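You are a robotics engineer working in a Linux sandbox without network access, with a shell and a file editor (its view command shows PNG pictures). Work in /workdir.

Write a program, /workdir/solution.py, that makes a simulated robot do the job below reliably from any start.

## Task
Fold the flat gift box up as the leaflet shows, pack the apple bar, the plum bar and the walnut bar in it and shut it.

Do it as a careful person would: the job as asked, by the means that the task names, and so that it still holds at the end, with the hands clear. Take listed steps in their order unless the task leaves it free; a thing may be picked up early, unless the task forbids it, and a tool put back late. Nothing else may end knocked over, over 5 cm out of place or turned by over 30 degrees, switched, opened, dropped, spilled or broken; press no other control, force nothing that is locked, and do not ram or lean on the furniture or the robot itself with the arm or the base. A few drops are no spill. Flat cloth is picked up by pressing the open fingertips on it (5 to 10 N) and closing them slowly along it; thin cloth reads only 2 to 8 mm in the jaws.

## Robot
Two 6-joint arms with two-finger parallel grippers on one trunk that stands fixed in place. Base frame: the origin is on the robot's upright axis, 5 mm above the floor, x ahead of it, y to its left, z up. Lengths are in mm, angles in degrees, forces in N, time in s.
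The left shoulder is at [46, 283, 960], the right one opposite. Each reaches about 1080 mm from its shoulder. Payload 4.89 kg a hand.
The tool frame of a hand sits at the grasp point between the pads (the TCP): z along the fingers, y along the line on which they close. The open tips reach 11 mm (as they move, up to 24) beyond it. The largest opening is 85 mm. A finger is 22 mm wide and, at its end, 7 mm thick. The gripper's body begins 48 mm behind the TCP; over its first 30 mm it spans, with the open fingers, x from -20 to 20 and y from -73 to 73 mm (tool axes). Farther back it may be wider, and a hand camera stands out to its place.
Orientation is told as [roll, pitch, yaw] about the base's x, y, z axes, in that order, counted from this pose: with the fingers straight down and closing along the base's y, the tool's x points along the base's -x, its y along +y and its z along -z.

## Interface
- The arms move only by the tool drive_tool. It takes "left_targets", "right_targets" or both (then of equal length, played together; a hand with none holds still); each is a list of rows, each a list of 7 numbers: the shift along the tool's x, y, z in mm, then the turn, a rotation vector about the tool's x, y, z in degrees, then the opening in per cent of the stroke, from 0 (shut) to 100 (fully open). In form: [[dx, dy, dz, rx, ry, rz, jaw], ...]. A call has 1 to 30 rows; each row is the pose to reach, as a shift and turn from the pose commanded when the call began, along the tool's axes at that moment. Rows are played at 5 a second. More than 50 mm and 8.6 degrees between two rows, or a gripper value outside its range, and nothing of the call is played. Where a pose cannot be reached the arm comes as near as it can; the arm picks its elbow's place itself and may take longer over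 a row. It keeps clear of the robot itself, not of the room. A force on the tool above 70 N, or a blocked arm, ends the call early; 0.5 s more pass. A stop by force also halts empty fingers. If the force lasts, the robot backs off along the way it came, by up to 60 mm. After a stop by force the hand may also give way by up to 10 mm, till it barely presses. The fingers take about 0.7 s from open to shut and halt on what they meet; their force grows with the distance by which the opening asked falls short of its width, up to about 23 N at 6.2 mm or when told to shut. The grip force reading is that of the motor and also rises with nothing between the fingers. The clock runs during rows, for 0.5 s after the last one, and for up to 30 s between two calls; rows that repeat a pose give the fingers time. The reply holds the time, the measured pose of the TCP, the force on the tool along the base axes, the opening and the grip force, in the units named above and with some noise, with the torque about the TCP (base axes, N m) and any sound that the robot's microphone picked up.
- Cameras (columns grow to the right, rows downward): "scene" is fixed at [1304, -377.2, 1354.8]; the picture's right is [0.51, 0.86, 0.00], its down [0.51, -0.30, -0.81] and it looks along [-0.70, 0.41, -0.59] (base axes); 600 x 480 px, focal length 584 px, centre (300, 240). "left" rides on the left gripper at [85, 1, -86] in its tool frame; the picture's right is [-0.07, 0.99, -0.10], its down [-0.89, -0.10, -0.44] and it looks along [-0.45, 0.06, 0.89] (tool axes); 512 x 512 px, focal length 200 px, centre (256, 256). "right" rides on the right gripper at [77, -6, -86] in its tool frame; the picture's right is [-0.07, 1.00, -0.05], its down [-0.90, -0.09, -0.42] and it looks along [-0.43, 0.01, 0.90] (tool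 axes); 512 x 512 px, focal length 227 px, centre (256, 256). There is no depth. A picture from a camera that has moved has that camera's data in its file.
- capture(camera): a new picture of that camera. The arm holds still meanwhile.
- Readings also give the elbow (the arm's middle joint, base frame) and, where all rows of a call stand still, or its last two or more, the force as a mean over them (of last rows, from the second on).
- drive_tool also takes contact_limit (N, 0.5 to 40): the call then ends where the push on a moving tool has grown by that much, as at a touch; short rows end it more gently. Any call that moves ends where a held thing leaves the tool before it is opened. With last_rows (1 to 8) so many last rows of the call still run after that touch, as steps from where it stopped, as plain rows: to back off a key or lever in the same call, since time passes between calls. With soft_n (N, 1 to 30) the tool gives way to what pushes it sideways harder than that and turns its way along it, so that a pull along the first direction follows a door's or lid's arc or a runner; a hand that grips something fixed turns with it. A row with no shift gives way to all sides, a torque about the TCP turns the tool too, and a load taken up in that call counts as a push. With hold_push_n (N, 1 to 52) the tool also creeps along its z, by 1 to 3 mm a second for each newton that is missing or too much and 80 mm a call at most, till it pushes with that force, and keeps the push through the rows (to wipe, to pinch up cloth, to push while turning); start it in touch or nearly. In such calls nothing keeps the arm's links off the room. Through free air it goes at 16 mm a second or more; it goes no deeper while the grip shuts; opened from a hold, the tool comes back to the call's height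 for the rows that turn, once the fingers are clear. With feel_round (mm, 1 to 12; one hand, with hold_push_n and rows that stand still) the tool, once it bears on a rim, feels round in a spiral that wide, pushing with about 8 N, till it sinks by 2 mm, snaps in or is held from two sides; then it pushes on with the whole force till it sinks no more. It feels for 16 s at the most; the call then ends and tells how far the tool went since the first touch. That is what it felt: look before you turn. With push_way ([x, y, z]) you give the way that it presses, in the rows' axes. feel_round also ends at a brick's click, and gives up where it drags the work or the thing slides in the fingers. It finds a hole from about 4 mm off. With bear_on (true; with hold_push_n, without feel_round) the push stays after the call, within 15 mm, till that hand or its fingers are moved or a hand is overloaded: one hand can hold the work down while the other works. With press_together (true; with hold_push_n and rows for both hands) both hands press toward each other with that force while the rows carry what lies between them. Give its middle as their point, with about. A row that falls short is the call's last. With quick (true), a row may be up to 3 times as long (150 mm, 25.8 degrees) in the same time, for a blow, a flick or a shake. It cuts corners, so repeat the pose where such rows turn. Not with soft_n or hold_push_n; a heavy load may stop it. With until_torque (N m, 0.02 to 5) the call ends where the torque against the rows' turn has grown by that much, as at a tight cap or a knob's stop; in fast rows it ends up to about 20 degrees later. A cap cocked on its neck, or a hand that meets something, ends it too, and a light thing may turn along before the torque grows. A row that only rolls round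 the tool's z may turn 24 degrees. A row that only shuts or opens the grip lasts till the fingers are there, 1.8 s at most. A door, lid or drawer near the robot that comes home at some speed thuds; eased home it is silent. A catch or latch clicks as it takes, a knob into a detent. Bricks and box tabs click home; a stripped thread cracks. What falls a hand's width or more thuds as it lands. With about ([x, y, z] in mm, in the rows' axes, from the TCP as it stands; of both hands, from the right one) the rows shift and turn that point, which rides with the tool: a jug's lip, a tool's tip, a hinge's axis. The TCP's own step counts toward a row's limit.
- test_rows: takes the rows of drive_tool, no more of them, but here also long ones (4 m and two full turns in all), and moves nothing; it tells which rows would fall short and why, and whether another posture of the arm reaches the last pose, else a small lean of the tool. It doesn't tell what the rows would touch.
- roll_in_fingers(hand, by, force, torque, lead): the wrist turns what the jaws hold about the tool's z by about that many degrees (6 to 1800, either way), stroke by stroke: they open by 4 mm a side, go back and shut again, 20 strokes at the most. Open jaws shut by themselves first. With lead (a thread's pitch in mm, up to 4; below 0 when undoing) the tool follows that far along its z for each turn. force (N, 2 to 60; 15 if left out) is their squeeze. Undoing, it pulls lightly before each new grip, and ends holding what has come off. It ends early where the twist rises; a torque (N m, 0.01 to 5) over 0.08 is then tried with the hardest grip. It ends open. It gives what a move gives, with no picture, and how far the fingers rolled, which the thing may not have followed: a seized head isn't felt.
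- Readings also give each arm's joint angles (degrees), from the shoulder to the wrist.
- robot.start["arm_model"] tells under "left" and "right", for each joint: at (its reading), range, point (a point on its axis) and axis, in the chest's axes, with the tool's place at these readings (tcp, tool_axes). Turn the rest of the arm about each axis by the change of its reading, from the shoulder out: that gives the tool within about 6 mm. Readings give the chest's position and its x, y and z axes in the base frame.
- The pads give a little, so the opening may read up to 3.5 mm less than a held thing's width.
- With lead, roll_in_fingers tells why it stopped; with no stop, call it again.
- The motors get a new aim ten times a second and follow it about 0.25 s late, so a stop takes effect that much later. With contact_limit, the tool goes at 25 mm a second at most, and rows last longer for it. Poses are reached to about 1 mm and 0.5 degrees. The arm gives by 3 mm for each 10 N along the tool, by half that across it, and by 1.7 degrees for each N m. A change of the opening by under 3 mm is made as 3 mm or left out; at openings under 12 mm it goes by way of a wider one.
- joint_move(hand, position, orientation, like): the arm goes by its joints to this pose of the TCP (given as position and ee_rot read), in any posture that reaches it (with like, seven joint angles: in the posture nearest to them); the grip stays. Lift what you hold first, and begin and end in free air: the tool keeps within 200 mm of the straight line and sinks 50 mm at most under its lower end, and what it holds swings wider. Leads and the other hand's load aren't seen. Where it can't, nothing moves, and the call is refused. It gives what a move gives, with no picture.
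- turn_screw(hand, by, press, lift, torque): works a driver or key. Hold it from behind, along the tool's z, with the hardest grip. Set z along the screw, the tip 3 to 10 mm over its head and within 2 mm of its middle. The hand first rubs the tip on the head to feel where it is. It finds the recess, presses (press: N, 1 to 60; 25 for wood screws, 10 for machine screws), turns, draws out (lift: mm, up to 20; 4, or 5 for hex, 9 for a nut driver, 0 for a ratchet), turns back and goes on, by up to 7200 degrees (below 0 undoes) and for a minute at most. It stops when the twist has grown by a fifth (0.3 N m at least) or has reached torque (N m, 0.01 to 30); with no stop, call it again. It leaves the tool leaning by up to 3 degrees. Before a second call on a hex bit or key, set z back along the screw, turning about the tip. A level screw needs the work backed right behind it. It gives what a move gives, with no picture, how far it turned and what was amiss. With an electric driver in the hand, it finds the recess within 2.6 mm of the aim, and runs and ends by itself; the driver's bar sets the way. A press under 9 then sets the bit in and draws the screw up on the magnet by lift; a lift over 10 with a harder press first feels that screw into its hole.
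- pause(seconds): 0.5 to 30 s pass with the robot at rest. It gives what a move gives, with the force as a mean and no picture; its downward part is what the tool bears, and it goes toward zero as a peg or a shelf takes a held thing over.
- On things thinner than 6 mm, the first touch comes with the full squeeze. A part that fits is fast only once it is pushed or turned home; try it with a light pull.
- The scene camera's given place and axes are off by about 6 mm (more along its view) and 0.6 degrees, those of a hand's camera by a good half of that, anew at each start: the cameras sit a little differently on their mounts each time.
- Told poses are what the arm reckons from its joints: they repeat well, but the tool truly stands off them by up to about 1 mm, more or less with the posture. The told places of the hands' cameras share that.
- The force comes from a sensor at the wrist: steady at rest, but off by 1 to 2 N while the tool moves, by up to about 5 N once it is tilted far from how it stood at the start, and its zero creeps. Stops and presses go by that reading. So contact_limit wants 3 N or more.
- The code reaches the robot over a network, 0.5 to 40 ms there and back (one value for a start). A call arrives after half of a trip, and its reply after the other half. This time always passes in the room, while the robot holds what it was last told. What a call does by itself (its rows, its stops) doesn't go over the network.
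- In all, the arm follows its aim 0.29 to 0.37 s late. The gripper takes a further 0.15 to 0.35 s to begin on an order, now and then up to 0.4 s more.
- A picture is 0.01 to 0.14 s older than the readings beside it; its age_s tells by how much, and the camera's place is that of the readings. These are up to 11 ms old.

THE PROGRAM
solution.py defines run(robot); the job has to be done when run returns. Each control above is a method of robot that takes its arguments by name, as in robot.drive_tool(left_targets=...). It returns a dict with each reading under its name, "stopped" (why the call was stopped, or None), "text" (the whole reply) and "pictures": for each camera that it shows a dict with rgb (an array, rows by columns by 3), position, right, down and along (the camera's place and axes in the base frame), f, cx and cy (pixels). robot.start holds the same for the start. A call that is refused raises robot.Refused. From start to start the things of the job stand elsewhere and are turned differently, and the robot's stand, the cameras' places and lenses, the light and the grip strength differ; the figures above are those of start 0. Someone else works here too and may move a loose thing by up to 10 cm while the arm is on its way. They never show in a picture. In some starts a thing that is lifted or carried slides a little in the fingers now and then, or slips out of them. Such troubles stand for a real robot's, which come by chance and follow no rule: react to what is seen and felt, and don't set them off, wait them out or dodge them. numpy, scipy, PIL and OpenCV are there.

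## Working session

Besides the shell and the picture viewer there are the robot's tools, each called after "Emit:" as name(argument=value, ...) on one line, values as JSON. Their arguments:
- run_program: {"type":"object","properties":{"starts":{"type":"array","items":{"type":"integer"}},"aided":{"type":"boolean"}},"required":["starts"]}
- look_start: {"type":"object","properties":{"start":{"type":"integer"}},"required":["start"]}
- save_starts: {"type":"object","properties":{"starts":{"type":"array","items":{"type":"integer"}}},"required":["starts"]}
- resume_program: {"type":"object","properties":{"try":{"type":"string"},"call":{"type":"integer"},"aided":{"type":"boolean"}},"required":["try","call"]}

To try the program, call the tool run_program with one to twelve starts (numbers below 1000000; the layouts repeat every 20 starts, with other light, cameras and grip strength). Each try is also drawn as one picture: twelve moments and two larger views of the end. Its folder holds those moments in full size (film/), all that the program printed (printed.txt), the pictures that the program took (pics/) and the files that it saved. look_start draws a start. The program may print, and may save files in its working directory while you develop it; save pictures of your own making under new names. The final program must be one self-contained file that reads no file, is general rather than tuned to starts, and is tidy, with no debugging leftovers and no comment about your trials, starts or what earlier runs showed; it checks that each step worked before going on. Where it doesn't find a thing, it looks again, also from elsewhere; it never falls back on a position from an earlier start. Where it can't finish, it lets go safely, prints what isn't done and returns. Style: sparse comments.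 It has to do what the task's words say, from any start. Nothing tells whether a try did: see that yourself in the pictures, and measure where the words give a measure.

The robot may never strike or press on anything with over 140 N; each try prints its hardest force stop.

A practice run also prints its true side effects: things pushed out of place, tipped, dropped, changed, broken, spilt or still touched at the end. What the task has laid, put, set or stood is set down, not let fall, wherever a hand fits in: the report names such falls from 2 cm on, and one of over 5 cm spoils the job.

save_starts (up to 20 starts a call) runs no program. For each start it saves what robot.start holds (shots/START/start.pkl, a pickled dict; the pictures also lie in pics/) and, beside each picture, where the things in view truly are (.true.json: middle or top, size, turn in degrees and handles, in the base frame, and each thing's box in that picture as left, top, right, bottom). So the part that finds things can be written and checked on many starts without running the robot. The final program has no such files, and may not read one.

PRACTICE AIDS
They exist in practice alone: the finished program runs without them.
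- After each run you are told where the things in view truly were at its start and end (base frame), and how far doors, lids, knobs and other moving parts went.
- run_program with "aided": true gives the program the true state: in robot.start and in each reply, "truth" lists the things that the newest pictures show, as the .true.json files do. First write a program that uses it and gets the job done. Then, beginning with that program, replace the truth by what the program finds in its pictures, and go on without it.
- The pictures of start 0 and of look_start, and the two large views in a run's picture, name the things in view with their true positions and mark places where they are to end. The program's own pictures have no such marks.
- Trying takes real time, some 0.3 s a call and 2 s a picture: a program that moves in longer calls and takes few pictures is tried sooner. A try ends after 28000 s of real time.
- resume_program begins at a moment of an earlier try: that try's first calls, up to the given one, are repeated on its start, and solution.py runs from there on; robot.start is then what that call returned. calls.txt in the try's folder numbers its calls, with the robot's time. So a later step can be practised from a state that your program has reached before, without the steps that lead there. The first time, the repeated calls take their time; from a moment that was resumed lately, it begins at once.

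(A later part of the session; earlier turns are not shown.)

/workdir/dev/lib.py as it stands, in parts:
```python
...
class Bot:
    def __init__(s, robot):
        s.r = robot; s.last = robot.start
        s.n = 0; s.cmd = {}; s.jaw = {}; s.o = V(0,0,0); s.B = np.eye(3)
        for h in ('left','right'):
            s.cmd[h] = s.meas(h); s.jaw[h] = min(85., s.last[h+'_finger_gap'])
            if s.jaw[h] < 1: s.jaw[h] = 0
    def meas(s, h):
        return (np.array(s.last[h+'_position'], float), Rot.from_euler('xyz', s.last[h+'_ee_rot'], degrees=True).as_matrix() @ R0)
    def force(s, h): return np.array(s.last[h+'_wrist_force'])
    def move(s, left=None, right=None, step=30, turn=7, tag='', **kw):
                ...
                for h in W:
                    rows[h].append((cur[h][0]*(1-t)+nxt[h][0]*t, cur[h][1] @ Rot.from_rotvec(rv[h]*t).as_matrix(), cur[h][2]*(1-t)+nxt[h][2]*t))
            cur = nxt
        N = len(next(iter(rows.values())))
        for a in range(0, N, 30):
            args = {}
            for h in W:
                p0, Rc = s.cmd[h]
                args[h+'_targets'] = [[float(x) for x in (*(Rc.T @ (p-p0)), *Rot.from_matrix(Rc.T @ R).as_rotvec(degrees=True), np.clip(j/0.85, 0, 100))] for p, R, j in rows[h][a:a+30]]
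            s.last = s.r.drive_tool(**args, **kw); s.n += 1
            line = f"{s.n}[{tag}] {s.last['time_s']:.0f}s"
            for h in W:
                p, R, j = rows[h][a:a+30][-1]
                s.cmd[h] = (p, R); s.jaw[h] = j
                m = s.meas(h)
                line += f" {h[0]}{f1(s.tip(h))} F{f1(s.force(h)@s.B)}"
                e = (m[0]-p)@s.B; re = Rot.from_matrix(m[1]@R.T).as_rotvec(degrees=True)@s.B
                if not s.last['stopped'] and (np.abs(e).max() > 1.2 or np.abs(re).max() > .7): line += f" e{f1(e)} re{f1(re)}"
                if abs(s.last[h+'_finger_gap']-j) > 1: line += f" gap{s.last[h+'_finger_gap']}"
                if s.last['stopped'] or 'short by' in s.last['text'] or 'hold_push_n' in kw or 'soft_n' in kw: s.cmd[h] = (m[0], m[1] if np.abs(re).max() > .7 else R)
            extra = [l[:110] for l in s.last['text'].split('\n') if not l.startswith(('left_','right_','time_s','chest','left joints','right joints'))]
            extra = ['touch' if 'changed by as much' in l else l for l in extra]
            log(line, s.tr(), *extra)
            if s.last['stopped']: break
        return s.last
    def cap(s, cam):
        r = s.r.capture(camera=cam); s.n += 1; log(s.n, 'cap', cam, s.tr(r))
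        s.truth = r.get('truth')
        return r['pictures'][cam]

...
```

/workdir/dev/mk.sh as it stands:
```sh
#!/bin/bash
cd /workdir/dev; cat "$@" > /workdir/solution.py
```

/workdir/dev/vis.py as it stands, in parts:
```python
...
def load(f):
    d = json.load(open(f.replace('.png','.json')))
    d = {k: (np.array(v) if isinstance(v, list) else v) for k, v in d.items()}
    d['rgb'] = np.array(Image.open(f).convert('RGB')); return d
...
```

```bash
cd /workdir/dev; cat > core.py <<'E'
"""Fold a flat mailer box, pack three bars in it and shut it."""
from collections import namedtuple

import cv2
import numpy as np
from scipy.spatial.transform import Rotation

Pose = namedtuple("Pose", "pos rot gap")
UP = np.array([0.0, 0.0, 1.0])
FULL_GAP = 85.0
GIVE_ALONG, GIVE_ACROSS = 0.3, 0.15  # mm per N


class Failed(Exception):
    pass


def vec(*a):
    return np.array(a, float)


def unit(v):
    return np.asarray(v, float) / np.linalg.norm(v)


def sin(deg):
    return np.sin(np.radians(deg))


def cos(deg):
    return np.cos(np.radians(deg))


def turn(axis, deg):
    return Rotation.from_rotvec(unit(axis) * deg, degrees=True).as_matrix()


def wrap(deg, period=360.0):
    return (deg + period / 2) % period - period / 2


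def heading(v):
    return np.degrees(np.arctan2(v[1], v[0]))


def sweep(first, last, step):
    return np.linspace(first, last, int(np.ceil(abs(last - first) / step)) + 1)


def tip_reach(gap):
    """How far the fingertips stand beyond the TCP at this opening."""
    return np.sqrt(57.5 ** 2 - (gap / 2 - 5.6) ** 2) - 33.0


class Frame:
    """A level frame on the table."""

    def __init__(self, origin, yaw):
        self.origin, self.yaw = np.array(origin, float), float(yaw)
        self.axes = turn(UP, yaw)

    def world(self, p):
        return self.origin + np.asarray(p, float) @ self.axes.T

    def local(self, p):
        return (np.asarray(p, float) - self.origin) @ self.axes

    def sub(self, p, yaw=0.0):
        return Frame(self.world(p), self.yaw + yaw)

    def pose(self, point, fingers, camera, gap=0.0, offset=(0, 0, 0)):
        """Tool pose that puts the fingertips' middle (plus a tool-axes offset) at a local point."""
        z = unit(fingers)
        x = unit(camera - z * (z @ camera))
        rot = self.axes @ np.column_stack([x, np.cross(z, x), z])
        return Pose(self.world(point) - rot @ (vec(*offset) + UP * tip_reach(gap)), rot, gap)


# ---------------------------------------------------------------- motion

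class Arms:
    def __init__(self, robot):
        self.robot, self.reply = robot, robot.start
        self.aim = {h: self.measured(h) for h in ("left", "right")}
        self.heard = ""

    def measured(self, hand):
        rot = Rotation.from_euler("xyz", self.reply[hand + "_ee_rot"], degrees=True).as_matrix()
        return Pose(vec(*self.reply[hand + "_position"]), rot @ np.diag([-1.0, 1.0, -1.0]),
                    float(np.clip(self.reply[hand + "_finger_gap"], 0, FULL_GAP)))

    def force(self, hand):
        return vec(*self.reply[hand + "_wrist_force"])

    def tip(self, hand):
        now = self.measured(hand)
        return now.pos + now.rot[:, 2] * tip_reach(now.gap)

    def wait(self, seconds):
        self.reply = self.robot.pause(seconds=seconds)
        self.heard += self.reply["text"]

    def look(self, camera):
        return self.robot.capture(camera=camera)["pictures"][camera]

    def rows(self, paths, step):
        rows = {h: [] for h in paths}
        last = {h: self.aim[h] for h in paths}
        for i in range(max(map(len, paths.values()))):
            goal = {h: path[min(i, len(path) - 1)] for h, path in paths.items()}
            spin = {h: Rotation.from_matrix(last[h].rot.T @ goal[h].rot).as_rotvec() for h in paths}
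            count = max(max(np.linalg.norm(goal[h].pos - last[h].pos) / step,
                            np.degrees(np.linalg.norm(spin[h])) / 8.3) for h in paths)
            count = max(1, int(np.ceil(count - 1e-6)))
            for t in np.arange(1, count + 1) / count:
                for h in paths:
                    a, b = last[h], goal[h]
                    rows[h].append(Pose(a.pos + t * (b.pos - a.pos),
                                        a.rot @ Rotation.from_rotvec(t * spin[h]).as_matrix(),
                                        a.gap + t * (b.gap - a.gap)))
            last = goal
        return rows

    def drive(self, paths, step=40.0, **options):
        """Move the hands through lists of poses. False if the move was cut short."""
        rows = self.rows(paths, step)
        for first in range(0, len(next(iter(rows.values()))), 30):
            chunk = {h: r[first:first + 30] for h, r in rows.items()}
            targets = {}
            for h, poses in chunk.items():
                start = self.aim[h]
                targets[h + "_targets"] = [
                    [*map(float, (p.pos - start.pos) @ start.rot),
                     *map(float, Rotation.from_matrix(start.rot.T @ p.rot).as_rotvec(degrees=True)),
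                     float(np.clip(100 * p.gap / FULL_GAP, 0, 100))] for p in poses]
            self.reply = self.robot.drive_tool(**targets, **options)
            self.heard += self.reply["text"]
            for h, poses in chunk.items():
                self.aim[h] = poses[-1]
            if self.reply["stopped"] or "short by" in self.reply["text"]:
                for h in chunk:
                    self.resync(h)
                return False
        return True

    def resync(self, hand):
        """Take the reading as the commanded pose; only right while the hand bears no load."""
        self.aim[hand] = self.measured(hand)._replace(gap=self.aim[hand].gap)

    def go(self, hand, *poses, step=40.0):
        if not self.drive({hand: list(poses)}, step):
            raise Failed(f"the {hand} hand was held up")

    def shift(self, hand, by, step=40.0):
        aim = self.aim[hand]
        self.go(hand, aim._replace(pos=aim.pos + by), step=step)

    def grip(self, hand, gap):
        self.go(hand, *[self.aim[hand]._replace(gap=gap)] * 2)

    def press(self, hand, way, force, most, free=None):
        """Creep along `way`, at most so many mm, until pushing with about `force`. Gives the push."""
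        free = self.force(hand) if free is None else free
        gone, push = 0.0, (free - self.force(hand)) @ way
        while push < 0.8 * force and gone < most:
            stride = min(max(0.8, 0.36 * (force - push)), most - gone + 0.01)
            self.shift(hand, way * stride, step=3.0)
            gone += stride
            push = (free - self.force(hand)) @ way
        return push


E
cat > fold.py <<'E'
# ---------------------------------------------------------------- folding

CARD = 3.0
SIDE_U, EAR_V, END_V, WALL = 81.5, 83.2, 86.6, 48.0
FRONT_LENGTH = 100.3
LID_V, LID_LENGTH, WING_U, WING, FLAP = 134.6, 163.3, 77.0, 40.0, 40.0
X, Y = vec(1, 0, 0), vec(0, 1, 0)


def lean(toward, deg):
    """Finger direction of a hand that leans this way from the vertical."""
    return -unit(toward) * sin(deg) - UP * cos(deg)


class Job:
    def __init__(self, robot):
        self.arms = Arms(robot)
        self.box = None

    def side_of(self, hand):
        """The sign of u on this hand's side of the box."""
        return 1 if (self.box.axes[1, 0] < 0) == (hand == "right") else -1

    def hold_pose(self, hand, u, v, w, tilt=25):
        out = X * self.side_of(hand)
        return self.box.pose(out * u + vec(0, v, w), lean(out, tilt), out, 45.0, (11, 0, 0))

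    def hold(self, hand, u, v, force=20.0):
        arms = self.arms
        arms.go(hand, self.hold_pose(hand, u, v, 75), self.hold_pose(hand, u, v, 20),
                self.hold_pose(hand, u, v, CARD + 3))
        if arms.press(hand, -UP, force, 16) < force / 2:
            raise Failed("the card is not under the holding hand")

    def let_go(self, hand):
        self.arms.shift(hand, UP * 80)

    def finger(self, crease, camera, out, up, tilt):
        """Shut fingers with the tips' edge that faces the crease at (out, up) from its foot."""
        across = np.cross(-UP, camera)
        return crease.pose((out, 0, up), lean(X, tilt), camera, 0.0, (-11 * camera[0], -7 * across[0], 0))

    def pry(self, hand, crease, length, camera, grip=8.0):
        """Lift a flat panel by friction on its edge, far enough that it stays off the table."""
        arms = self.arms
        inward = -crease.axes[:, 0]
        arms.go(hand, *[self.finger(crease, camera, length + 4, up, 0) for up in (75, 12, 2)])
        free = arms.force(hand)
        arms.shift(hand, -UP * 1.8, step=2)
        bearing = arms.press(hand, -UP, 2.0, 2.4, free)
        arms.shift(hand, UP * max(0.0, bearing - 1) * GIVE_ALONG + inward * 4, step=2)
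        arms.press(hand, inward, grip, 7, free)
        start = arms.aim[hand]
        arc = [start._replace(pos=start.pos + length * (inward * (1 - cos(a)) + UP * sin(a)))
               for a in sweep(0, 32, 4)]
        arms.go(hand, *arc[1:6], step=6)
        lifted = (free - arms.force(hand)) @ inward > grip / 3
        arms.go(hand, *arc[6:], step=6)
        arms.shift(hand, -inward * (0.16 * length + 7))
        return lifted

    def push_arc(self, crease, camera, length, first, last):
        """Poses that take a pried panel round its crease: first by its edge, then by its face."""
        poses = []
        for a in sweep(first, last, 8):
            tilt = np.interp(a, [12, 35], [8, 20])
            edge = vec(length * cos(a) + CARD / 2 * sin(a), CARD / 2 * (1 - cos(a)) + length * sin(a))
            lag = np.interp(a, [12, 50], [6, 11])
            back = min(a + tilt, 90) - a
            tip = edge - lag * vec(sin(back), cos(back))
            poses.append(self.finger(crease, camera, *tip, tilt))
        return poses

    def fold_up(self, hand, crease, length, camera, angle, dwell):
        arms = self.arms
        self.pry(hand, crease, length, camera)
        arms.go(hand, self.finger(crease, camera, length + 3, 4.5, 8), step=15)
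        arms.go(hand, *self.push_arc(crease, camera, length, 12, 50), step=8)
        arms.go(hand, *self.push_arc(crease, camera, length, 50, angle), step=8)
        arms.wait(dwell)
        arms.go(hand, *self.push_arc(crease, camera, length, angle, angle / 2)[::2])
        arms.shift(hand, UP * 40)

    def fold_side(self, hand, dwell):
        s = self.side_of(hand)
        self.fold_up(hand, self.box.sub((s * SIDE_U, 0, 0), 90 - 90 * s), WALL, X, 136, dwell)

    def ear_pose(self, s, e, angle, w, radius=42.0, slant=10.0):
        along = vec(-s * sin(angle), e * cos(angle), 0)
        normal = vec(s * cos(angle), e * sin(angle), 0)
        clear = CARD / 2 + 11 * abs(normal[0]) + 9 * abs(normal[1])
        p = vec(s * (SIDE_U + w * np.tan(np.radians(slant))), e * EAR_V, w) + along * radius + normal * clear
        return self.box.pose(p, lean(X * s, slant), X * s)

    def fold_ear(self, hand, e, top, dwell):
        arms, s = self.arms, self.side_of(hand)
        arms.go(hand, self.ear_pose(s, e, -12, 75), self.ear_pose(s, e, -12, 26))
        arms.go(hand, *[self.ear_pose(s, e, a, 26) for a in sweep(0, top, 14)], step=15)
        arms.wait(dwell)
        arms.go(hand, *[self.ear_pose(s, e, a, 26) for a in sweep(top, 90, 25)], self.ear_pose(s, e, 88, 75))

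    def raise_front(self, hand):
        arms, s = self.arms, self.side_of(hand)
        crease = self.box.sub((0, -END_V, 0), -90)
        camera = Y * s
        self.pry(hand, crease, FRONT_LENGTH, camera, 6.0)
        arms.go(hand, self.finger(crease, camera, FRONT_LENGTH + 8, 4, 10), step=20)
        arc = self.push_arc(crease.sub((5, 0, 0)), camera, FRONT_LENGTH, 12, 90)
        arc = [p._replace(pos=p.pos - UP * 7) for p in arc]
        arms.go(hand, *arc[:3], step=8)
        arms.go(hand, *arc[3:7], step=12)
        arms.go(hand, *arc[7:], step=12)
        arms.wait(3)


E
cat > dbg.py <<'E'
# ---- dev only
import pickle, sys
SHORT = {'right side':'RS','left side':'LS','right front ear':'RFE','left front ear':'LFE','right back ear':'RBE','left back ear':'LBE','front wall':'FW','wall top':'WT','inner wall':'IW','back wall':'BW','lid':'LID','lid flap':'FLAP','right lid wing':'RW','left lid wing':'LW'}
def f1(v): return '('+','.join(f'{x:.1f}' for x in v)+')'
def log(*a):
    with open('log.txt','a') as f: print(*a, file=f)
def true_box(T):
    T = {t['name'].replace('flat gift box','').strip(): t for t in T}
    ref = {'right side':(81.5,0),'left side':(-81.5,0),'front wall':(0,-86.6),'back wall':(0,86.6)}
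    A = [(0,0)]+[ref[n] for n in ref if n in T]; Bp = [T['']['centre'][:2]]+[T[n]['pivot'][:2] for n in ref if n in T]
    ys = [T['']['yaw']]
    A, Bp = np.array(A,float), np.array(Bp,float)
    a, b = A-A.mean(0), Bp-Bp.mean(0)
    yaw = T['']['yaw']
    if len(A) > 2: yaw += wrap(np.degrees(np.arctan2((a[:,0]*b[:,1]-a[:,1]*b[:,0]).sum(), (a*b).sum()))-yaw)*.6
    o = Bp.mean(0)-turn(UP,yaw)[:2,:2]@A.mean(0)
    z = (T['']['centre'][2]+sum(T['']['foot_top_z']))/3-1.5
    return Frame((*o,z), yaw)
class Spy:
    def __init__(s, robot, n=0):
        s.r, s.start, s.Refused, s.n = robot, robot.start, robot.Refused, n
        s.job = None; s.seen = {}; s.truth = robot.start.get('truth')
    def __getattr__(s, name):
        def call(**kw):
            r = getattr(s.r, name)(**kw); s.n += 1
            fr = sys._getframe(1)
            while fr.f_back and type(fr.f_locals.get('self')).__name__ != 'Job' and fr.f_code.co_name not in ('run','main'): fr = fr.f_back
            line = f"{s.n} {fr.f_code.co_name}"
            B = s.job.box if s.job and s.job.box else Frame((0,0,0),0)
            if name == 'capture': line += ' cap '+kw['camera']
            if name == 'test_rows':
                log(line, r['text'][:200]); return r
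            if 'left_position' in r and name != 'capture':
                line += f" {r['time_s']:.0f}s"
                for h in ('left','right'):
                    if h+'_targets' in kw or name != 'drive_tool':
                        R = Rotation.from_euler('xyz', r[h+'_ee_rot'], degrees=True).as_matrix() @ np.diag([-1.,1,-1])
                        g = r[h+'_finger_gap']
                        line += f" {h[0]}{f1(B.local(vec(*r[h+'_position'])+R[:,2]*tip_reach(g)))} F{f1(vec(*r[h+'_wrist_force'])@B.axes)}" + (f" g{g:.0f}" if g > 1 else '')
            if r.get('truth'):
                s.truth = r['truth']; line += ' |'
                for t in r['truth']:
                    n = t['name'].replace('flat gift box','').strip()
                    if n == '' or n.endswith(' bar'):
                        c = B.local(t['centre']); k = n[:1] or 'B'
                        v = vec(*c, wrap(t['yaw']-B.yaw), t['tilt']); txt = f"{k}({c[0]:.0f},{c[1]:.0f},{c[2]:.0f},{v[3]:.0f}d"+(f",tilt{t['tilt']}" if t['tilt'] else '')+')'
                        if n: v = vec(*t['centre'], t['yaw'], t['tilt']); s.seen.setdefault(k, v)
                    elif 'now' in t: k = SHORT[n]; v = vec(t['now']); txt = f"{k}={t['now']:.0f}"
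                    else: continue
                    if np.abs(v-s.seen.get(k, 0)).max() > (.9 if len(v) == 1 else 1.3): s.seen[k] = v; line += ' '+txt
            extra = [l[:160] for l in r['text'].split('\n') if not l.startswith(('left_','right_','time_s','chest','left joints','right joints'))] if name != 'capture' else []
            log(line, *extra)
            return r
        return call
def setup(robot, n=0):
    spy = Spy(robot, n); job = Job(spy); spy.job = job
    for h in job.arms.aim:
        a = job.arms.aim[h]; F = job.arms.force(h)
        if a.gap < 1: a = a._replace(gap=0.)
        if np.linalg.norm(F) > 3: a = a._replace(pos=a.pos - a.rot@((F@a.rot)*vec(.25,.25,.35)))
        job.arms.aim[h] = a
    if spy.truth:
        if not any(t['name']=='flat gift box' for t in spy.truth): job.arms.look('scene')
        job.box = true_box(spy.truth)
    return spy, job, job.arms
E
cat > t1.py <<'E'
def run(robot):
    spy, job, arms = setup(robot)
    B = job.box
    arms.drive({'left':[job.hold_pose('left',60,0,220)], 'right':[job.hold_pose('right',140,0,150,0)]})
    job.hold('left', 25, 0)
    job.fold_side('right', 25)
    job.let_go('left')
    arms.go('left', job.hold_pose('left',135,0,90,0))
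    job.hold('right', 25, 0)
    job.fold_side('left', 8)
    job.fold_ear('left', 1, 168, 6)
    job.fold_ear('left', -1, 168, 2)
    arms.look('left')
    job.let_go('right')
    arms.go('right', job.hold_pose('right',110,100,90,10))
    job.hold('left', 25, 10)
    job.fold_ear('right', 1, 174, 6)
    job.fold_ear('right', -1, 160, 6)
    arms.look('right')
    job.raise_front('right')
    arms.look('scene')
E
./mk.sh core.py fold.py dbg.py t1.py
```

```text
(no output)
```

Emit:
run_program(starts=[0], aided=true)

```text
start 0: the program crashed; ended at 54 s after 20 calls; force stops 0; side effects: none; picture: runs/011_start0/film.png
truly, at the start (base frame, mm): flat gift box middle [617.0, -68.0, 737.0], turned -83.0 degrees; apple bar middle [508.0, 120.0, 743.0], turned 124.0 degrees; flat gift box inside top [618.0, -68.0, 738.0], turned -83.0 degrees; plum bar middle [918.0, 180.0, 743.0], turned -153.0 degrees; walnut bar middle [662.0, 180.0, 743.0], turned -14.0 degrees; flat gift box right side middle [629.0, -173.0, 737.0], turned to 0.0 degrees (shut 90.0, open 0.0); flat gift box right front ear middle [517.0, -186.0, 737.0], turned to -0.0 degrees (shut 90.0, open 0.0); leaflet middle [653.0, 361.0, 868.0], turned 11.0 degrees; flat gift box right back ear middle [738.0, -160.0, 737.0], turned to 0.0 degrees (shut 90.0, open 0.0); flat gift box front wall middle [507.0, -81.0, 737.0], turned to -0.0 degrees (shut 90.0, open 0.0); flat gift box wall top middle [480.0, -84.0, 737.0], turned to -0.0 degrees (shut 90.0, open 0.0); flat gift box inner wall middle [453.0, -87.0, 737.0], turned to 0.0 degrees (shut 90.0, open 0.0); flat gift box back wall middle [727.0, -55.0, 737.0], turned to -0.0 degrees (shut 90.0, open 0.0); flat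 gift box right lid wing middle [846.0, -138.0, 737.0], turned to 0.0 degrees (shut 90.0, open 0.0); flat gift box left side middle [605.0, 37.0, 737.0], turned to 0.0 degrees (shut 90.0, open 0.0); flat gift box left front ear middle [493.0, 24.0, 737.0], turned to -0.0 degrees (shut 90.0, open 0.0)
truly, at the end (base frame, mm): flat gift box middle [617.0, -67.0, 737.0], turned -83.0 degrees; apple bar middle [508.0, 120.0, 743.0], turned 124.0 degrees; flat gift box inside top [619.0, -67.0, 738.0], turned -83.0 degrees; plum bar middle [918.0, 180.0, 743.0], turned -153.0 degrees; walnut bar middle [662.0, 180.0, 743.0], turned -14.0 degrees; flat gift box right side middle [629.0, -172.0, 737.0], turned to 0.0 degrees (shut 90.0, open 0.0); flat gift box left side middle [605.0, 38.0, 737.0], turned to 0.0 degrees (shut 90.0, open 0.0); flat gift box right back ear middle [739.0, -159.0, 737.0], turned to 0.0 degrees (shut 90.0, open 0.0); flat gift box right front ear middle [518.0, -185.0, 737.0], turned to 0.0 degrees (shut 90.0, open 0.0); flat gift box front wall middle [507.0, -80.0, 737.0], turned to 0.0 degrees (shut 90.0, open 0.0); flat gift box back wall middle [727.0, -55.0, 737.0], turned to 0.0 degrees (shut 90.0, open 0.0); flat gift box left front ear middle [493.0, 24.0, 737.0], turned to -0.0 degrees (shut 90.0, open 0.0); flat gift box left back ear middle [714.0, 50.0, 737.0], turned to 0.0 degrees (shut 90.0, open 0.0); flat gift box wall top middle [480.0, -83.0, 737.0], turned to -0.0 degrees (shut 90.0, open 0.0); flat gift box inner wall middle [453.0, -87.0, 737.0], turned to -0.0 degrees (shut 90.0, open 0.0); flat gift box lid middle [832.0, -42.0, 737.0], turned to -0.0 degrees (shut 90.0, open 0.0)
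truly, parts that move: flat gift box right side turns from 90 (shut) to 0 (open) degrees: 0 at the start, 0 to 0.1 on the way, 0 at the end; flat gift box right front ear turns from 90 (shut) to 0 (open) degrees: -0 at the start, -0 to -0 on the way, 0 at the end; flat gift box right back ear turns from 90 (shut) to 0 (open) degrees: 0 at the start, 0 to 0 on the way, 0 at the end; flat gift box front wall turns from 90 (shut) to 0 (open) degrees: -0 at the start, -0 to -0 on the way, 0 at the end; flat gift box wall top turns from 90 (shut) to 0 (open) degrees: -0 at the start, -0 to -0 on the way, -0 at the end; flat gift box inner wall turns from 90 (shut) to 0 (open) degrees: 0 at the start, 0 to 0 on the way, -0 at the end; flat gift box back wall turns from 90 (shut) to 0 (open) degrees: -0 at the start, -0 to -0 on the way, 0 at the end; flat gift box right lid wing turns from 90 (shut) to 0 (open) degrees: 0 at the start, 0 to 0 on the way, 0 at the end
Traceback (most recent call last):
  File "solution.py", line 359, in run
    job.let_go('left')
    ~~~~~~~~~~^^^^^^^^
  File "solution.py", line 208, in let_go
    self.arms.shift(hand, UP * 80)
    ~~~~~~~~~~~~~~~^^^^^^^^^^^^^^^
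  File "solution.py", line 156, in shift
    self.go(hand, aim._replace(pos=aim.pos + by), step=step)
    ~~~~~~~^^^^^^^^^^^^^^^^^^^^^^^^^^^^^^^^^^^^^^^^^^^^^^^^^
  File "solution.py", line 152, in go
    raise Failed(f"the {hand} hand was held up")
<run_path>.Failed: the left hand was held up
```

```bash
/workdir/dev/lg
```

```text
09:52:49
runs/011_start0
1 run 3s l(-49.9,-0.2,224.4) F(-1.5,-0.0,0.0) g45 r(128.5,0.1,150.0) F(0.0,0.1,0.4) g45 | B(0,0,2,0d)
2 hold 5s l(-15.1,-0.3,10.5) F(-1.1,0.1,0.2) g45 |
3 hold 7s l(-15.1,-0.2,7.3) F(-1.8,-1.6,7.8) g46 |
4 hold 8s l(-15.0,0.2,6.9) F(-2.2,-2.8,16.4) g46 |
5 pry 9s r(144.6,-0.4,2.3) F(-0.1,0.0,-0.2) |
6 pry 10s r(144.6,-0.9,0.5) F(0.1,-0.6,0.3) |
7 pry 11s r(145.1,-0.5,0.1) F(-0.3,-1.2,2.0) |
8 pry 13s r(140.7,0.1,0.2) F(-0.1,0.6,0.3) |
9 pry 14s r(140.3,-0.2,0.3) F(5.3,0.9,-0.2) |
10 pry 14s r(140.0,0.1,0.2) F(8.1,-0.7,1.7) |
11 pry 16s r(133.5,0.1,15.9) F(-0.6,-0.1,0.1) |
12 pry 17s r(129.0,0.0,25.3) F(-0.5,-0.0,-0.4) |
13 pry 18s r(143.3,0.0,25.8) F(0.0,0.1,0.1) |
14 fold_up 20s r(143.3,-0.4,3.3) F(0.3,-0.4,-0.4) |
15 fold_up 21s r(120.9,-0.1,23.4) F(-0.2,-0.9,0.2) |
16 fold_up 24s r(66.2,-0.4,25.0) F(0.3,-0.7,0.1) |
17 fold_up 50s l(-15.6,0.5,6.9) F(-1.8,-1.9,16.5) g46 r(66.3,-0.5,24.5) F(0.2,-0.9,0.0) |
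18 fold_up 52s r(102.1,-0.0,33.1) F(-0.1,-1.1,0.0) |
19 fold_up 53s r(102.8,-0.6,73.1) F(-0.2,-0.4,0.2) |
20 let_go 54s l(-15.2,-0.5,78.3) F(-0.4,-0.6,-0.4) g45 | stopped in row 2 (left hand): the held thing left the tool; the commanded pose is now the measured one
```

```bash
cd /workdir/dev; cat > t2.py <<'E'
def pry(job, hand, crease, length, camera, grip, tilt=0, angs=(3,6,9,12,15,20,25,30,36)):
    arms = job.arms
    inward = -crease.axes[:, 0]
    log('PRY', camera, grip, tilt)
    arms.go(hand, *[job.finger(crease, camera, length + 4, up+ (11 if camera[0] else 7)*2*sin(tilt), tilt) for up in (55, 12, 2)])
    free = arms.force(hand)
    arms.shift(hand, -UP * 2.4, step=2)
    bearing = arms.press(hand, -UP, 2.0, 2.4, free)
    arms.shift(hand, UP * max(0.0, bearing - 1) * GIVE_ALONG + inward * (4+grip*.35), step=2)
    arms.press(hand, inward, grip, 7, free)
    start = arms.aim[hand]
    for a in angs:
        arms.go(hand, start._replace(pos=start.pos + length * (inward * (1 - cos(a)) + UP * sin(a))), step=3)
        if (free - arms.force(hand)) @ inward < 1.5: break
    arms.shift(hand, -inward * (0.16 * length + 12))
    return a
def run(robot):
    spy, job, arms = setup(robot)
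    B = job.box
    arms.drive({'left':[job.hold_pose('left',60,0,220)], 'right':[job.hold_pose('right',140,0,150,0)]})
    job.hold('left', 25, 0, 36)
    c = B.sub((SIDE_U,0,0),0)
    if pry(job,'right',c,WALL,X,8) < 20:
        if pry(job,'right',c,WALL,X,15) < 20:
            pry(job,'right',c,WALL,-Y,15)
    c = B.sub((0,-END_V,0),-90)
    pry(job,'right',c,FRONT_LENGTH,Y,9, angs=(2,4,8,12,16,20,25,30))
    c = B.sub((WING_U,215,0),0)
    pry(job,'right',c,WING,-Y,8, angs=(4,8,12,16,20,25,30))
    arms.look('scene')
E
./mk.sh core.py fold.py dbg.py t2.py
```

```text
(no output)
```

Emit:
run_program(starts=[0], aided=true)

```text
start 0: the program ran to its end; ended at 53 s after 40 calls; force stops 0; side effects: orchard box is still touched; picture: runs/012_start0/film.png
truly, at the start (base frame, mm): flat gift box middle [617.0, -68.0, 737.0], turned -83.0 degrees; apple bar middle [508.0, 120.0, 743.0], turned 124.0 degrees; flat gift box inside top [618.0, -68.0, 738.0], turned -83.0 degrees; plum bar middle [918.0, 180.0, 743.0], turned -153.0 degrees; walnut bar middle [662.0, 180.0, 743.0], turned -14.0 degrees; flat gift box right side middle [629.0, -173.0, 737.0], turned to 0.0 degrees (shut 90.0, open 0.0); flat gift box right front ear middle [517.0, -186.0, 737.0], turned to -0.0 degrees (shut 90.0, open 0.0); leaflet middle [653.0, 361.0, 868.0], turned 11.0 degrees; flat gift box right back ear middle [738.0, -160.0, 737.0], turned to 0.0 degrees (shut 90.0, open 0.0); flat gift box front wall middle [507.0, -81.0, 737.0], turned to -0.0 degrees (shut 90.0, open 0.0); flat gift box wall top middle [480.0, -84.0, 737.0], turned to -0.0 degrees (shut 90.0, open 0.0); flat gift box inner wall middle [453.0, -87.0, 737.0], turned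 to 0.0 degrees (shut 90.0, open 0.0); flat gift box back wall middle [727.0, -55.0, 737.0], turned to -0.0 degrees (shut 90.0, open 0.0); flat gift box right lid wing middle [846.0, -138.0, 737.0], turned to 0.0 degrees (shut 90.0, open 0.0); flat gift box left side middle [605.0, 37.0, 737.0], turned to 0.0 degrees (shut 90.0, open 0.0); flat gift box left front ear middle [493.0, 24.0, 737.0], turned to -0.0 degrees (shut 90.0, open 0.0)
truly, at the end (base frame, mm): flat gift box middle [618.0, -67.0, 737.0], turned -83.0 degrees; apple bar middle [508.0, 120.0, 743.0], turned 124.0 degrees; flat gift box inside top [620.0, -67.0, 738.0], turned -83.0 degrees; plum bar middle [918.0, 180.0, 743.0], turned -153.0 degrees; walnut bar middle [662.0, 180.0, 743.0], turned -14.0 degrees; flat gift box right lid wing middle [847.0, -135.0, 737.0], turned to 1.4 degrees (shut 90.0, open 0.0); flat gift box left side middle [605.0, 38.0, 737.0], turned to 0.0 degrees (shut 90.0, open 0.0); flat gift box right back ear middle [740.0, -158.0, 737.0], turned to 0.0 degrees (shut 90.0, open 0.0); flat gift box front wall middle [508.0, -81.0, 737.0], turned to 0.5 degrees (shut 90.0, open 0.0); flat gift box back wall middle [728.0, -53.0, 737.0], turned to 0.0 degrees (shut 90.0, open 0.0); flat gift box right side middle [631.0, -172.0, 737.0], turned to 0.0 degrees (shut 90.0, open 0.0); flat gift box left back ear middle [714.0, 51.0, 737.0], turned to 0.0 degrees (shut 90.0, open 0.0); flat gift box left front ear middle [493.0, 24.0, 737.0], turned to 0.0 degrees (shut 90.0, open 0.0); flat gift box lid middle [833.0, -41.0, 737.0], turned to 0.0 degrees (shut 90.0, open 0.0); flat gift box wall top middle [481.0, -84.0, 737.0], turned to -0.5 degrees (shut 90.0, open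 0.0); flat gift box inner wall middle [454.0, -87.0, 737.0], turned to -0.3 degrees (shut 90.0, open 0.0)
truly, parts that move: flat gift box right side turns from 90 (shut) to 0 (open) degrees: 0 at the start, 0 to 12.2 on the way, 0 at the end; flat gift box right front ear turns from 90 (shut) to 0 (open) degrees: -0 at the start, -0 to -0 on the way, 0 at the end; flat gift box right back ear turns from 90 (shut) to 0 (open) degrees: 0 at the start, 0 to 0 on the way, 0 at the end; flat gift box front wall turns from 90 (shut) to 0 (open) degrees: -0 at the start, -0 to 13.5 on the way, 0.5 at the end; flat gift box wall top turns from 90 (shut) to 0 (open) degrees: -0 at the start, -0.5 to 10.9 on the way, -0.5 at the end; flat gift box inner wall turns from 90 (shut) to 0 (open) degrees: 0 at the start, -0.3 to 9.9 on the way, -0.3 at the end; flat gift box back wall turns from 90 (shut) to 0 (open) degrees: -0 at the start, -0 to 1.6 on the way, 0 at the end; flat gift box right lid wing turns from 90 (shut) to 0 (open) degrees: 0 at the start, 0 to 1.5 on the way, 1.4 at the end
```

```bash
/workdir/dev/lg
```

```text
09:55:33
runs/012_start0
1 run 3s l(-49.9,-0.2,224.4) F(-1.5,-0.0,0.0) g45 r(128.5,0.1,150.0) F(0.0,0.1,0.4) g45 | B(0,0,2,0d)
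2 hold 5s l(-15.1,-0.3,10.5) F(-1.1,0.1,0.2) g45 |
3 hold 7s l(-15.0,0.3,7.0) F(-1.3,-2.2,19.0) g47 |
4 hold 9s l(-15.0,0.4,6.9) F(-1.2,-3.9,24.6) g47 |
PRY [1. 0. 0.] 8 0
5 run 11s r(144.5,-0.5,2.5) F(-0.1,0.2,0.2) |
6 run 12s r(144.2,-0.2,0.2) F(0.3,-0.6,0.9) |
7 run 13s r(144.1,-0.3,0.2) F(0.2,0.3,2.0) |
8 run 14s r(140.2,-0.5,0.0) F(6.9,-0.2,2.6) |
9 run 15s r(140.3,-0.3,0.9) F(6.3,0.9,-0.9) | RS=1
10 run 16s r(140.3,-0.3,3.7) F(5.7,0.5,-1.6) | RS=4
11 run 17s r(139.8,-0.2,6.0) F(6.6,0.0,-2.6) | RS=7
12 run 18s r(139.5,-0.2,8.6) F(8.2,0.5,-2.3) | RS=10
13 run 19s r(138.7,-0.4,10.6) F(8.7,0.1,-2.7) | RS=12
14 run 20s r(134.8,-0.4,15.9) F(-0.0,0.6,-0.7) | RS=0
15 run 21s r(154.1,-0.2,15.7) F(-0.4,-0.2,0.1) |
PRY [0. 1. 0.] 9 0
16 run 24s r(-0.3,-198.3,1.6) F(-0.0,-0.2,0.1) |
17 run 25s r(-0.1,-198.5,0.1) F(0.2,-0.0,-0.2) |
18 run 26s r(0.1,-198.3,0.1) F(-1.0,-1.1,1.9) |
19 run 27s r(0.0,-192.9,0.1) F(-0.1,-5.1,3.4) |
20 run 28s r(0.0,-192.5,0.1) F(-0.9,-8.9,4.1) |
21 run 29s r(0.3,-192.4,1.2) F(0.4,-6.8,-0.4) |
22 run 30s r(0.3,-192.0,4.4) F(0.3,-7.2,-0.1) | IW=1 WT=1 FW=2
23 run 32s r(0.2,-191.0,12.2) F(0.8,-6.7,0.4) | IW=3 WT=4 FW=4
24 run 33s r(0.4,-189.6,19.6) F(1.4,-5.2,0.1) | IW=5 WT=6 FW=6
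25 run 34s r(0.1,-187.7,26.3) F(1.2,-5.0,0.3) | IW=7 WT=7 FW=8
26 run 36s r(-0.0,-185.4,32.4) F(1.0,-5.6,-0.1) | IW=8 WT=9 FW=11
27 run 37s r(-0.2,-181.4,41.1) F(-0.4,-3.7,0.2) | IW=10 WT=11 FW=14
28 run 38s r(-0.3,-175.9,49.2) F(-0.2,-0.5,-0.5) | IW=-0 WT=-0 FW=0
29 run 39s r(-0.3,-204.3,49.1) F(-0.9,0.2,-0.1) |
PRY [-0. -1. -0.] 8 0
30 run 43s r(128.1,215.0,2.2) F(-0.1,-0.3,0.0) |
31 run 44s r(127.8,214.7,0.5) F(-0.6,-0.0,0.0) |
32 run 45s r(128.0,214.4,-0.1) F(-0.1,0.5,2.0) |
33 run 46s r(122.8,215.0,0.0) F(4.9,0.7,1.6) |
34 run 47s r(122.4,215.2,0.0) F(5.4,0.8,1.4) |
35 run 48s r(122.1,215.5,0.0) F(6.6,3.0,1.2) |
36 run 49s r(121.6,215.4,2.0) F(5.4,3.3,-0.8) |
37 run 50s r(120.6,215.5,4.7) F(5.9,3.0,-1.1) | RW=2 BW=2
38 run 51s r(118.0,214.8,7.5) F(-0.1,0.0,-0.4) | BW=0
39 run 53s r(136.7,215.4,7.6) F(-0.5,-0.0,-0.3) |
40 run cap scene |
```

```bash
cd /workdir; ls; ls dev runs; cat dev/core.py; cat dev/mk.sh; cat dev/lg
```

```text
dev
pics
runs
shots
solution.py
start0
dev:
core.py
dbg.py
e1.py
e2.py
e3.py
e4.py
fold.py
lg
lib.py
mk.sh
mont.py
t1.py
t2.py
vis.py

runs:
002_start0
003_start0
004_start0
005_start0
006_start0
007_start0
008_start0
009_start0
011_start0
012_start0
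"""Fold a flat mailer box, pack three bars in it and shut it."""
from collections import namedtuple

import cv2
import numpy as np
from scipy.spatial.transform import Rotation

Pose = namedtuple("Pose", "pos rot gap")
UP = np.array([0.0, 0.0, 1.0])
FULL_GAP = 85.0
GIVE_ALONG, GIVE_ACROSS = 0.3, 0.15  # mm per N


class Failed(Exception):
    pass


def vec(*a):
    return np.array(a, float)


def unit(v):
    return np.asarray(v, float) / np.linalg.norm(v)


def sin(deg):
    return np.sin(np.radians(deg))


def cos(deg):
    return np.cos(np.radians(deg))


def turn(axis, deg):
    return Rotation.from_rotvec(unit(axis) * deg, degrees=True).as_matrix()


def wrap(deg, period=360.0):
    return (deg + period / 2) % period - period / 2


def heading(v):
    return np.degrees(np.arctan2(v[1], v[0]))


def sweep(first, last, step):
    return np.linspace(first, last, int(np.ceil(abs(last - first) / step)) + 1)


def tip_reach(gap):
    """How far the fingertips stand beyond the TCP at this opening."""
    return np.sqrt(57.5 ** 2 - (gap / 2 - 5.6) ** 2) - 33.0


class Frame:
    """A level frame on the table."""

    def __init__(self, origin, yaw):
        self.origin, self.yaw = np.array(origin, float), float(yaw)
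        self.axes = turn(UP, yaw)

    def world(self, p):
        return self.origin + np.asarray(p, float) @ self.axes.T

    def local(self, p):
        return (np.asarray(p, float) - self.origin) @ self.axes

    def sub(self, p, yaw=0.0):
        return Frame(self.world(p), self.yaw + yaw)

    def pose(self, point, fingers, camera, gap=0.0, offset=(0, 0, 0)):
        """Tool pose that puts the fingertips' middle (plus a tool-axes offset) at a local point."""
        z = unit(fingers)
        x = unit(camera - z * (z @ camera))
        rot = self.axes @ np.column_stack([x, np.cross(z, x), z])
        return Pose(self.world(point) - rot @ (vec(*offset) + UP * tip_reach(gap)), rot, gap)


# ---------------------------------------------------------------- motion

class Arms:
    def __init__(self, robot):
        self.robot, self.reply = robot, robot.start
        self.aim = {h: self.measured(h) for h in ("left", "right")}
        self.heard = ""

    def measured(self, hand):
        rot = Rotation.from_euler("xyz", self.reply[hand + "_ee_rot"], degrees=True).as_matrix()
        return Pose(vec(*self.reply[hand + "_position"]), rot @ np.diag([-1.0, 1.0, -1.0]),
                    float(np.clip(self.reply[hand + "_finger_gap"], 0, FULL_GAP)))

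    def force(self, hand):
        return vec(*self.reply[hand + "_wrist_force"])

    def tip(self, hand):
        now = self.measured(hand)
        return now.pos + now.rot[:, 2] * tip_reach(now.gap)

    def wait(self, seconds):
        self.reply = self.robot.pause(seconds=seconds)
        self.heard += self.reply["text"]

    def look(self, camera):
        return self.robot.capture(camera=camera)["pictures"][camera]

    def rows(self, paths, step):
        rows = {h: [] for h in paths}
        last = {h: self.aim[h] for h in paths}
        for i in range(max(map(len, paths.values()))):
            goal = {h: path[min(i, len(path) - 1)] for h, path in paths.items()}
            spin = {h: Rotation.from_matrix(last[h].rot.T @ goal[h].rot).as_rotvec() for h in paths}
            count = max(max(np.linalg.norm(goal[h].pos - last[h].pos) / step,
                            np.degrees(np.linalg.norm(spin[h])) / 8.3) for h in paths)
            count = max(1, int(np.ceil(count - 1e-6)))
            for t in np.arange(1, count + 1) / count:
                for h in paths:
                    a, b = last[h], goal[h]
                    rows[h].append(Pose(a.pos + t * (b.pos - a.pos),
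                                        a.rot @ Rotation.from_rotvec(t * spin[h]).as_matrix(),
                                        a.gap + t * (b.gap - a.gap)))
            last = goal
        return rows

    def drive(self, paths, step=40.0, **options):
        """Move the hands through lists of poses. False if the move was cut short."""
        rows = self.rows(paths, step)
        for first in range(0, len(next(iter(rows.values()))), 30):
            chunk = {h: r[first:first + 30] for h, r in rows.items()}
            targets = {}
            for h, poses in chunk.items():
                start = self.aim[h]
                targets[h + "_targets"] = [
                    [*map(float, (p.pos - start.pos) @ start.rot),
                     *map(float, Rotation.from_matrix(start.rot.T @ p.rot).as_rotvec(degrees=True)),
                     float(np.clip(100 * p.gap / FULL_GAP, 0, 100))] for p in poses]
            self.reply = self.robot.drive_tool(**targets, **options)
            self.heard += self.reply["text"]
            for h, poses in chunk.items():
                self.aim[h] = poses[-1]
            if self.reply["stopped"] or "short by" in self.reply["text"]:
                for h in chunk:
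                    self.resync(h)
                return False
        return True

    def resync(self, hand):
        """Take the reading as the commanded pose; only right while the hand bears no load."""
        self.aim[hand] = self.measured(hand)._replace(gap=self.aim[hand].gap)

    def go(self, hand, *poses, step=40.0):
        if not self.drive({hand: list(poses)}, step):
            raise Failed(f"the {hand} hand was held up")

    def shift(self, hand, by, step=40.0):
        aim = self.aim[hand]
        self.go(hand, aim._replace(pos=aim.pos + by), step=step)

    def grip(self, hand, gap):
        self.go(hand, *[self.aim[hand]._replace(gap=gap)] * 2)

    def press(self, hand, way, force, most, free=None):
        """Creep along `way`, at most so many mm, until pushing with about `force`. Gives the push."""
        free = self.force(hand) if free is None else free
        gone, push = 0.0, (free - self.force(hand)) @ way
        while push < 0.8 * force and gone < most:
            stride = min(max(0.8, 0.36 * (force - push)), most - gone + 0.01)
            self.shift(hand, way * stride, step=3.0)
            gone += stride
            push = (free - self.force(hand)) @ way
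        return push


#!/bin/bash
cd /workdir/dev; cat "$@" > /workdir/solution.py
#!/bin/bash
cd /workdir; date +%T; d=$(ls -d runs/* | tail -1); echo $d; cat $(find $d -name log.txt) | cut -c1-${1:-230}
```

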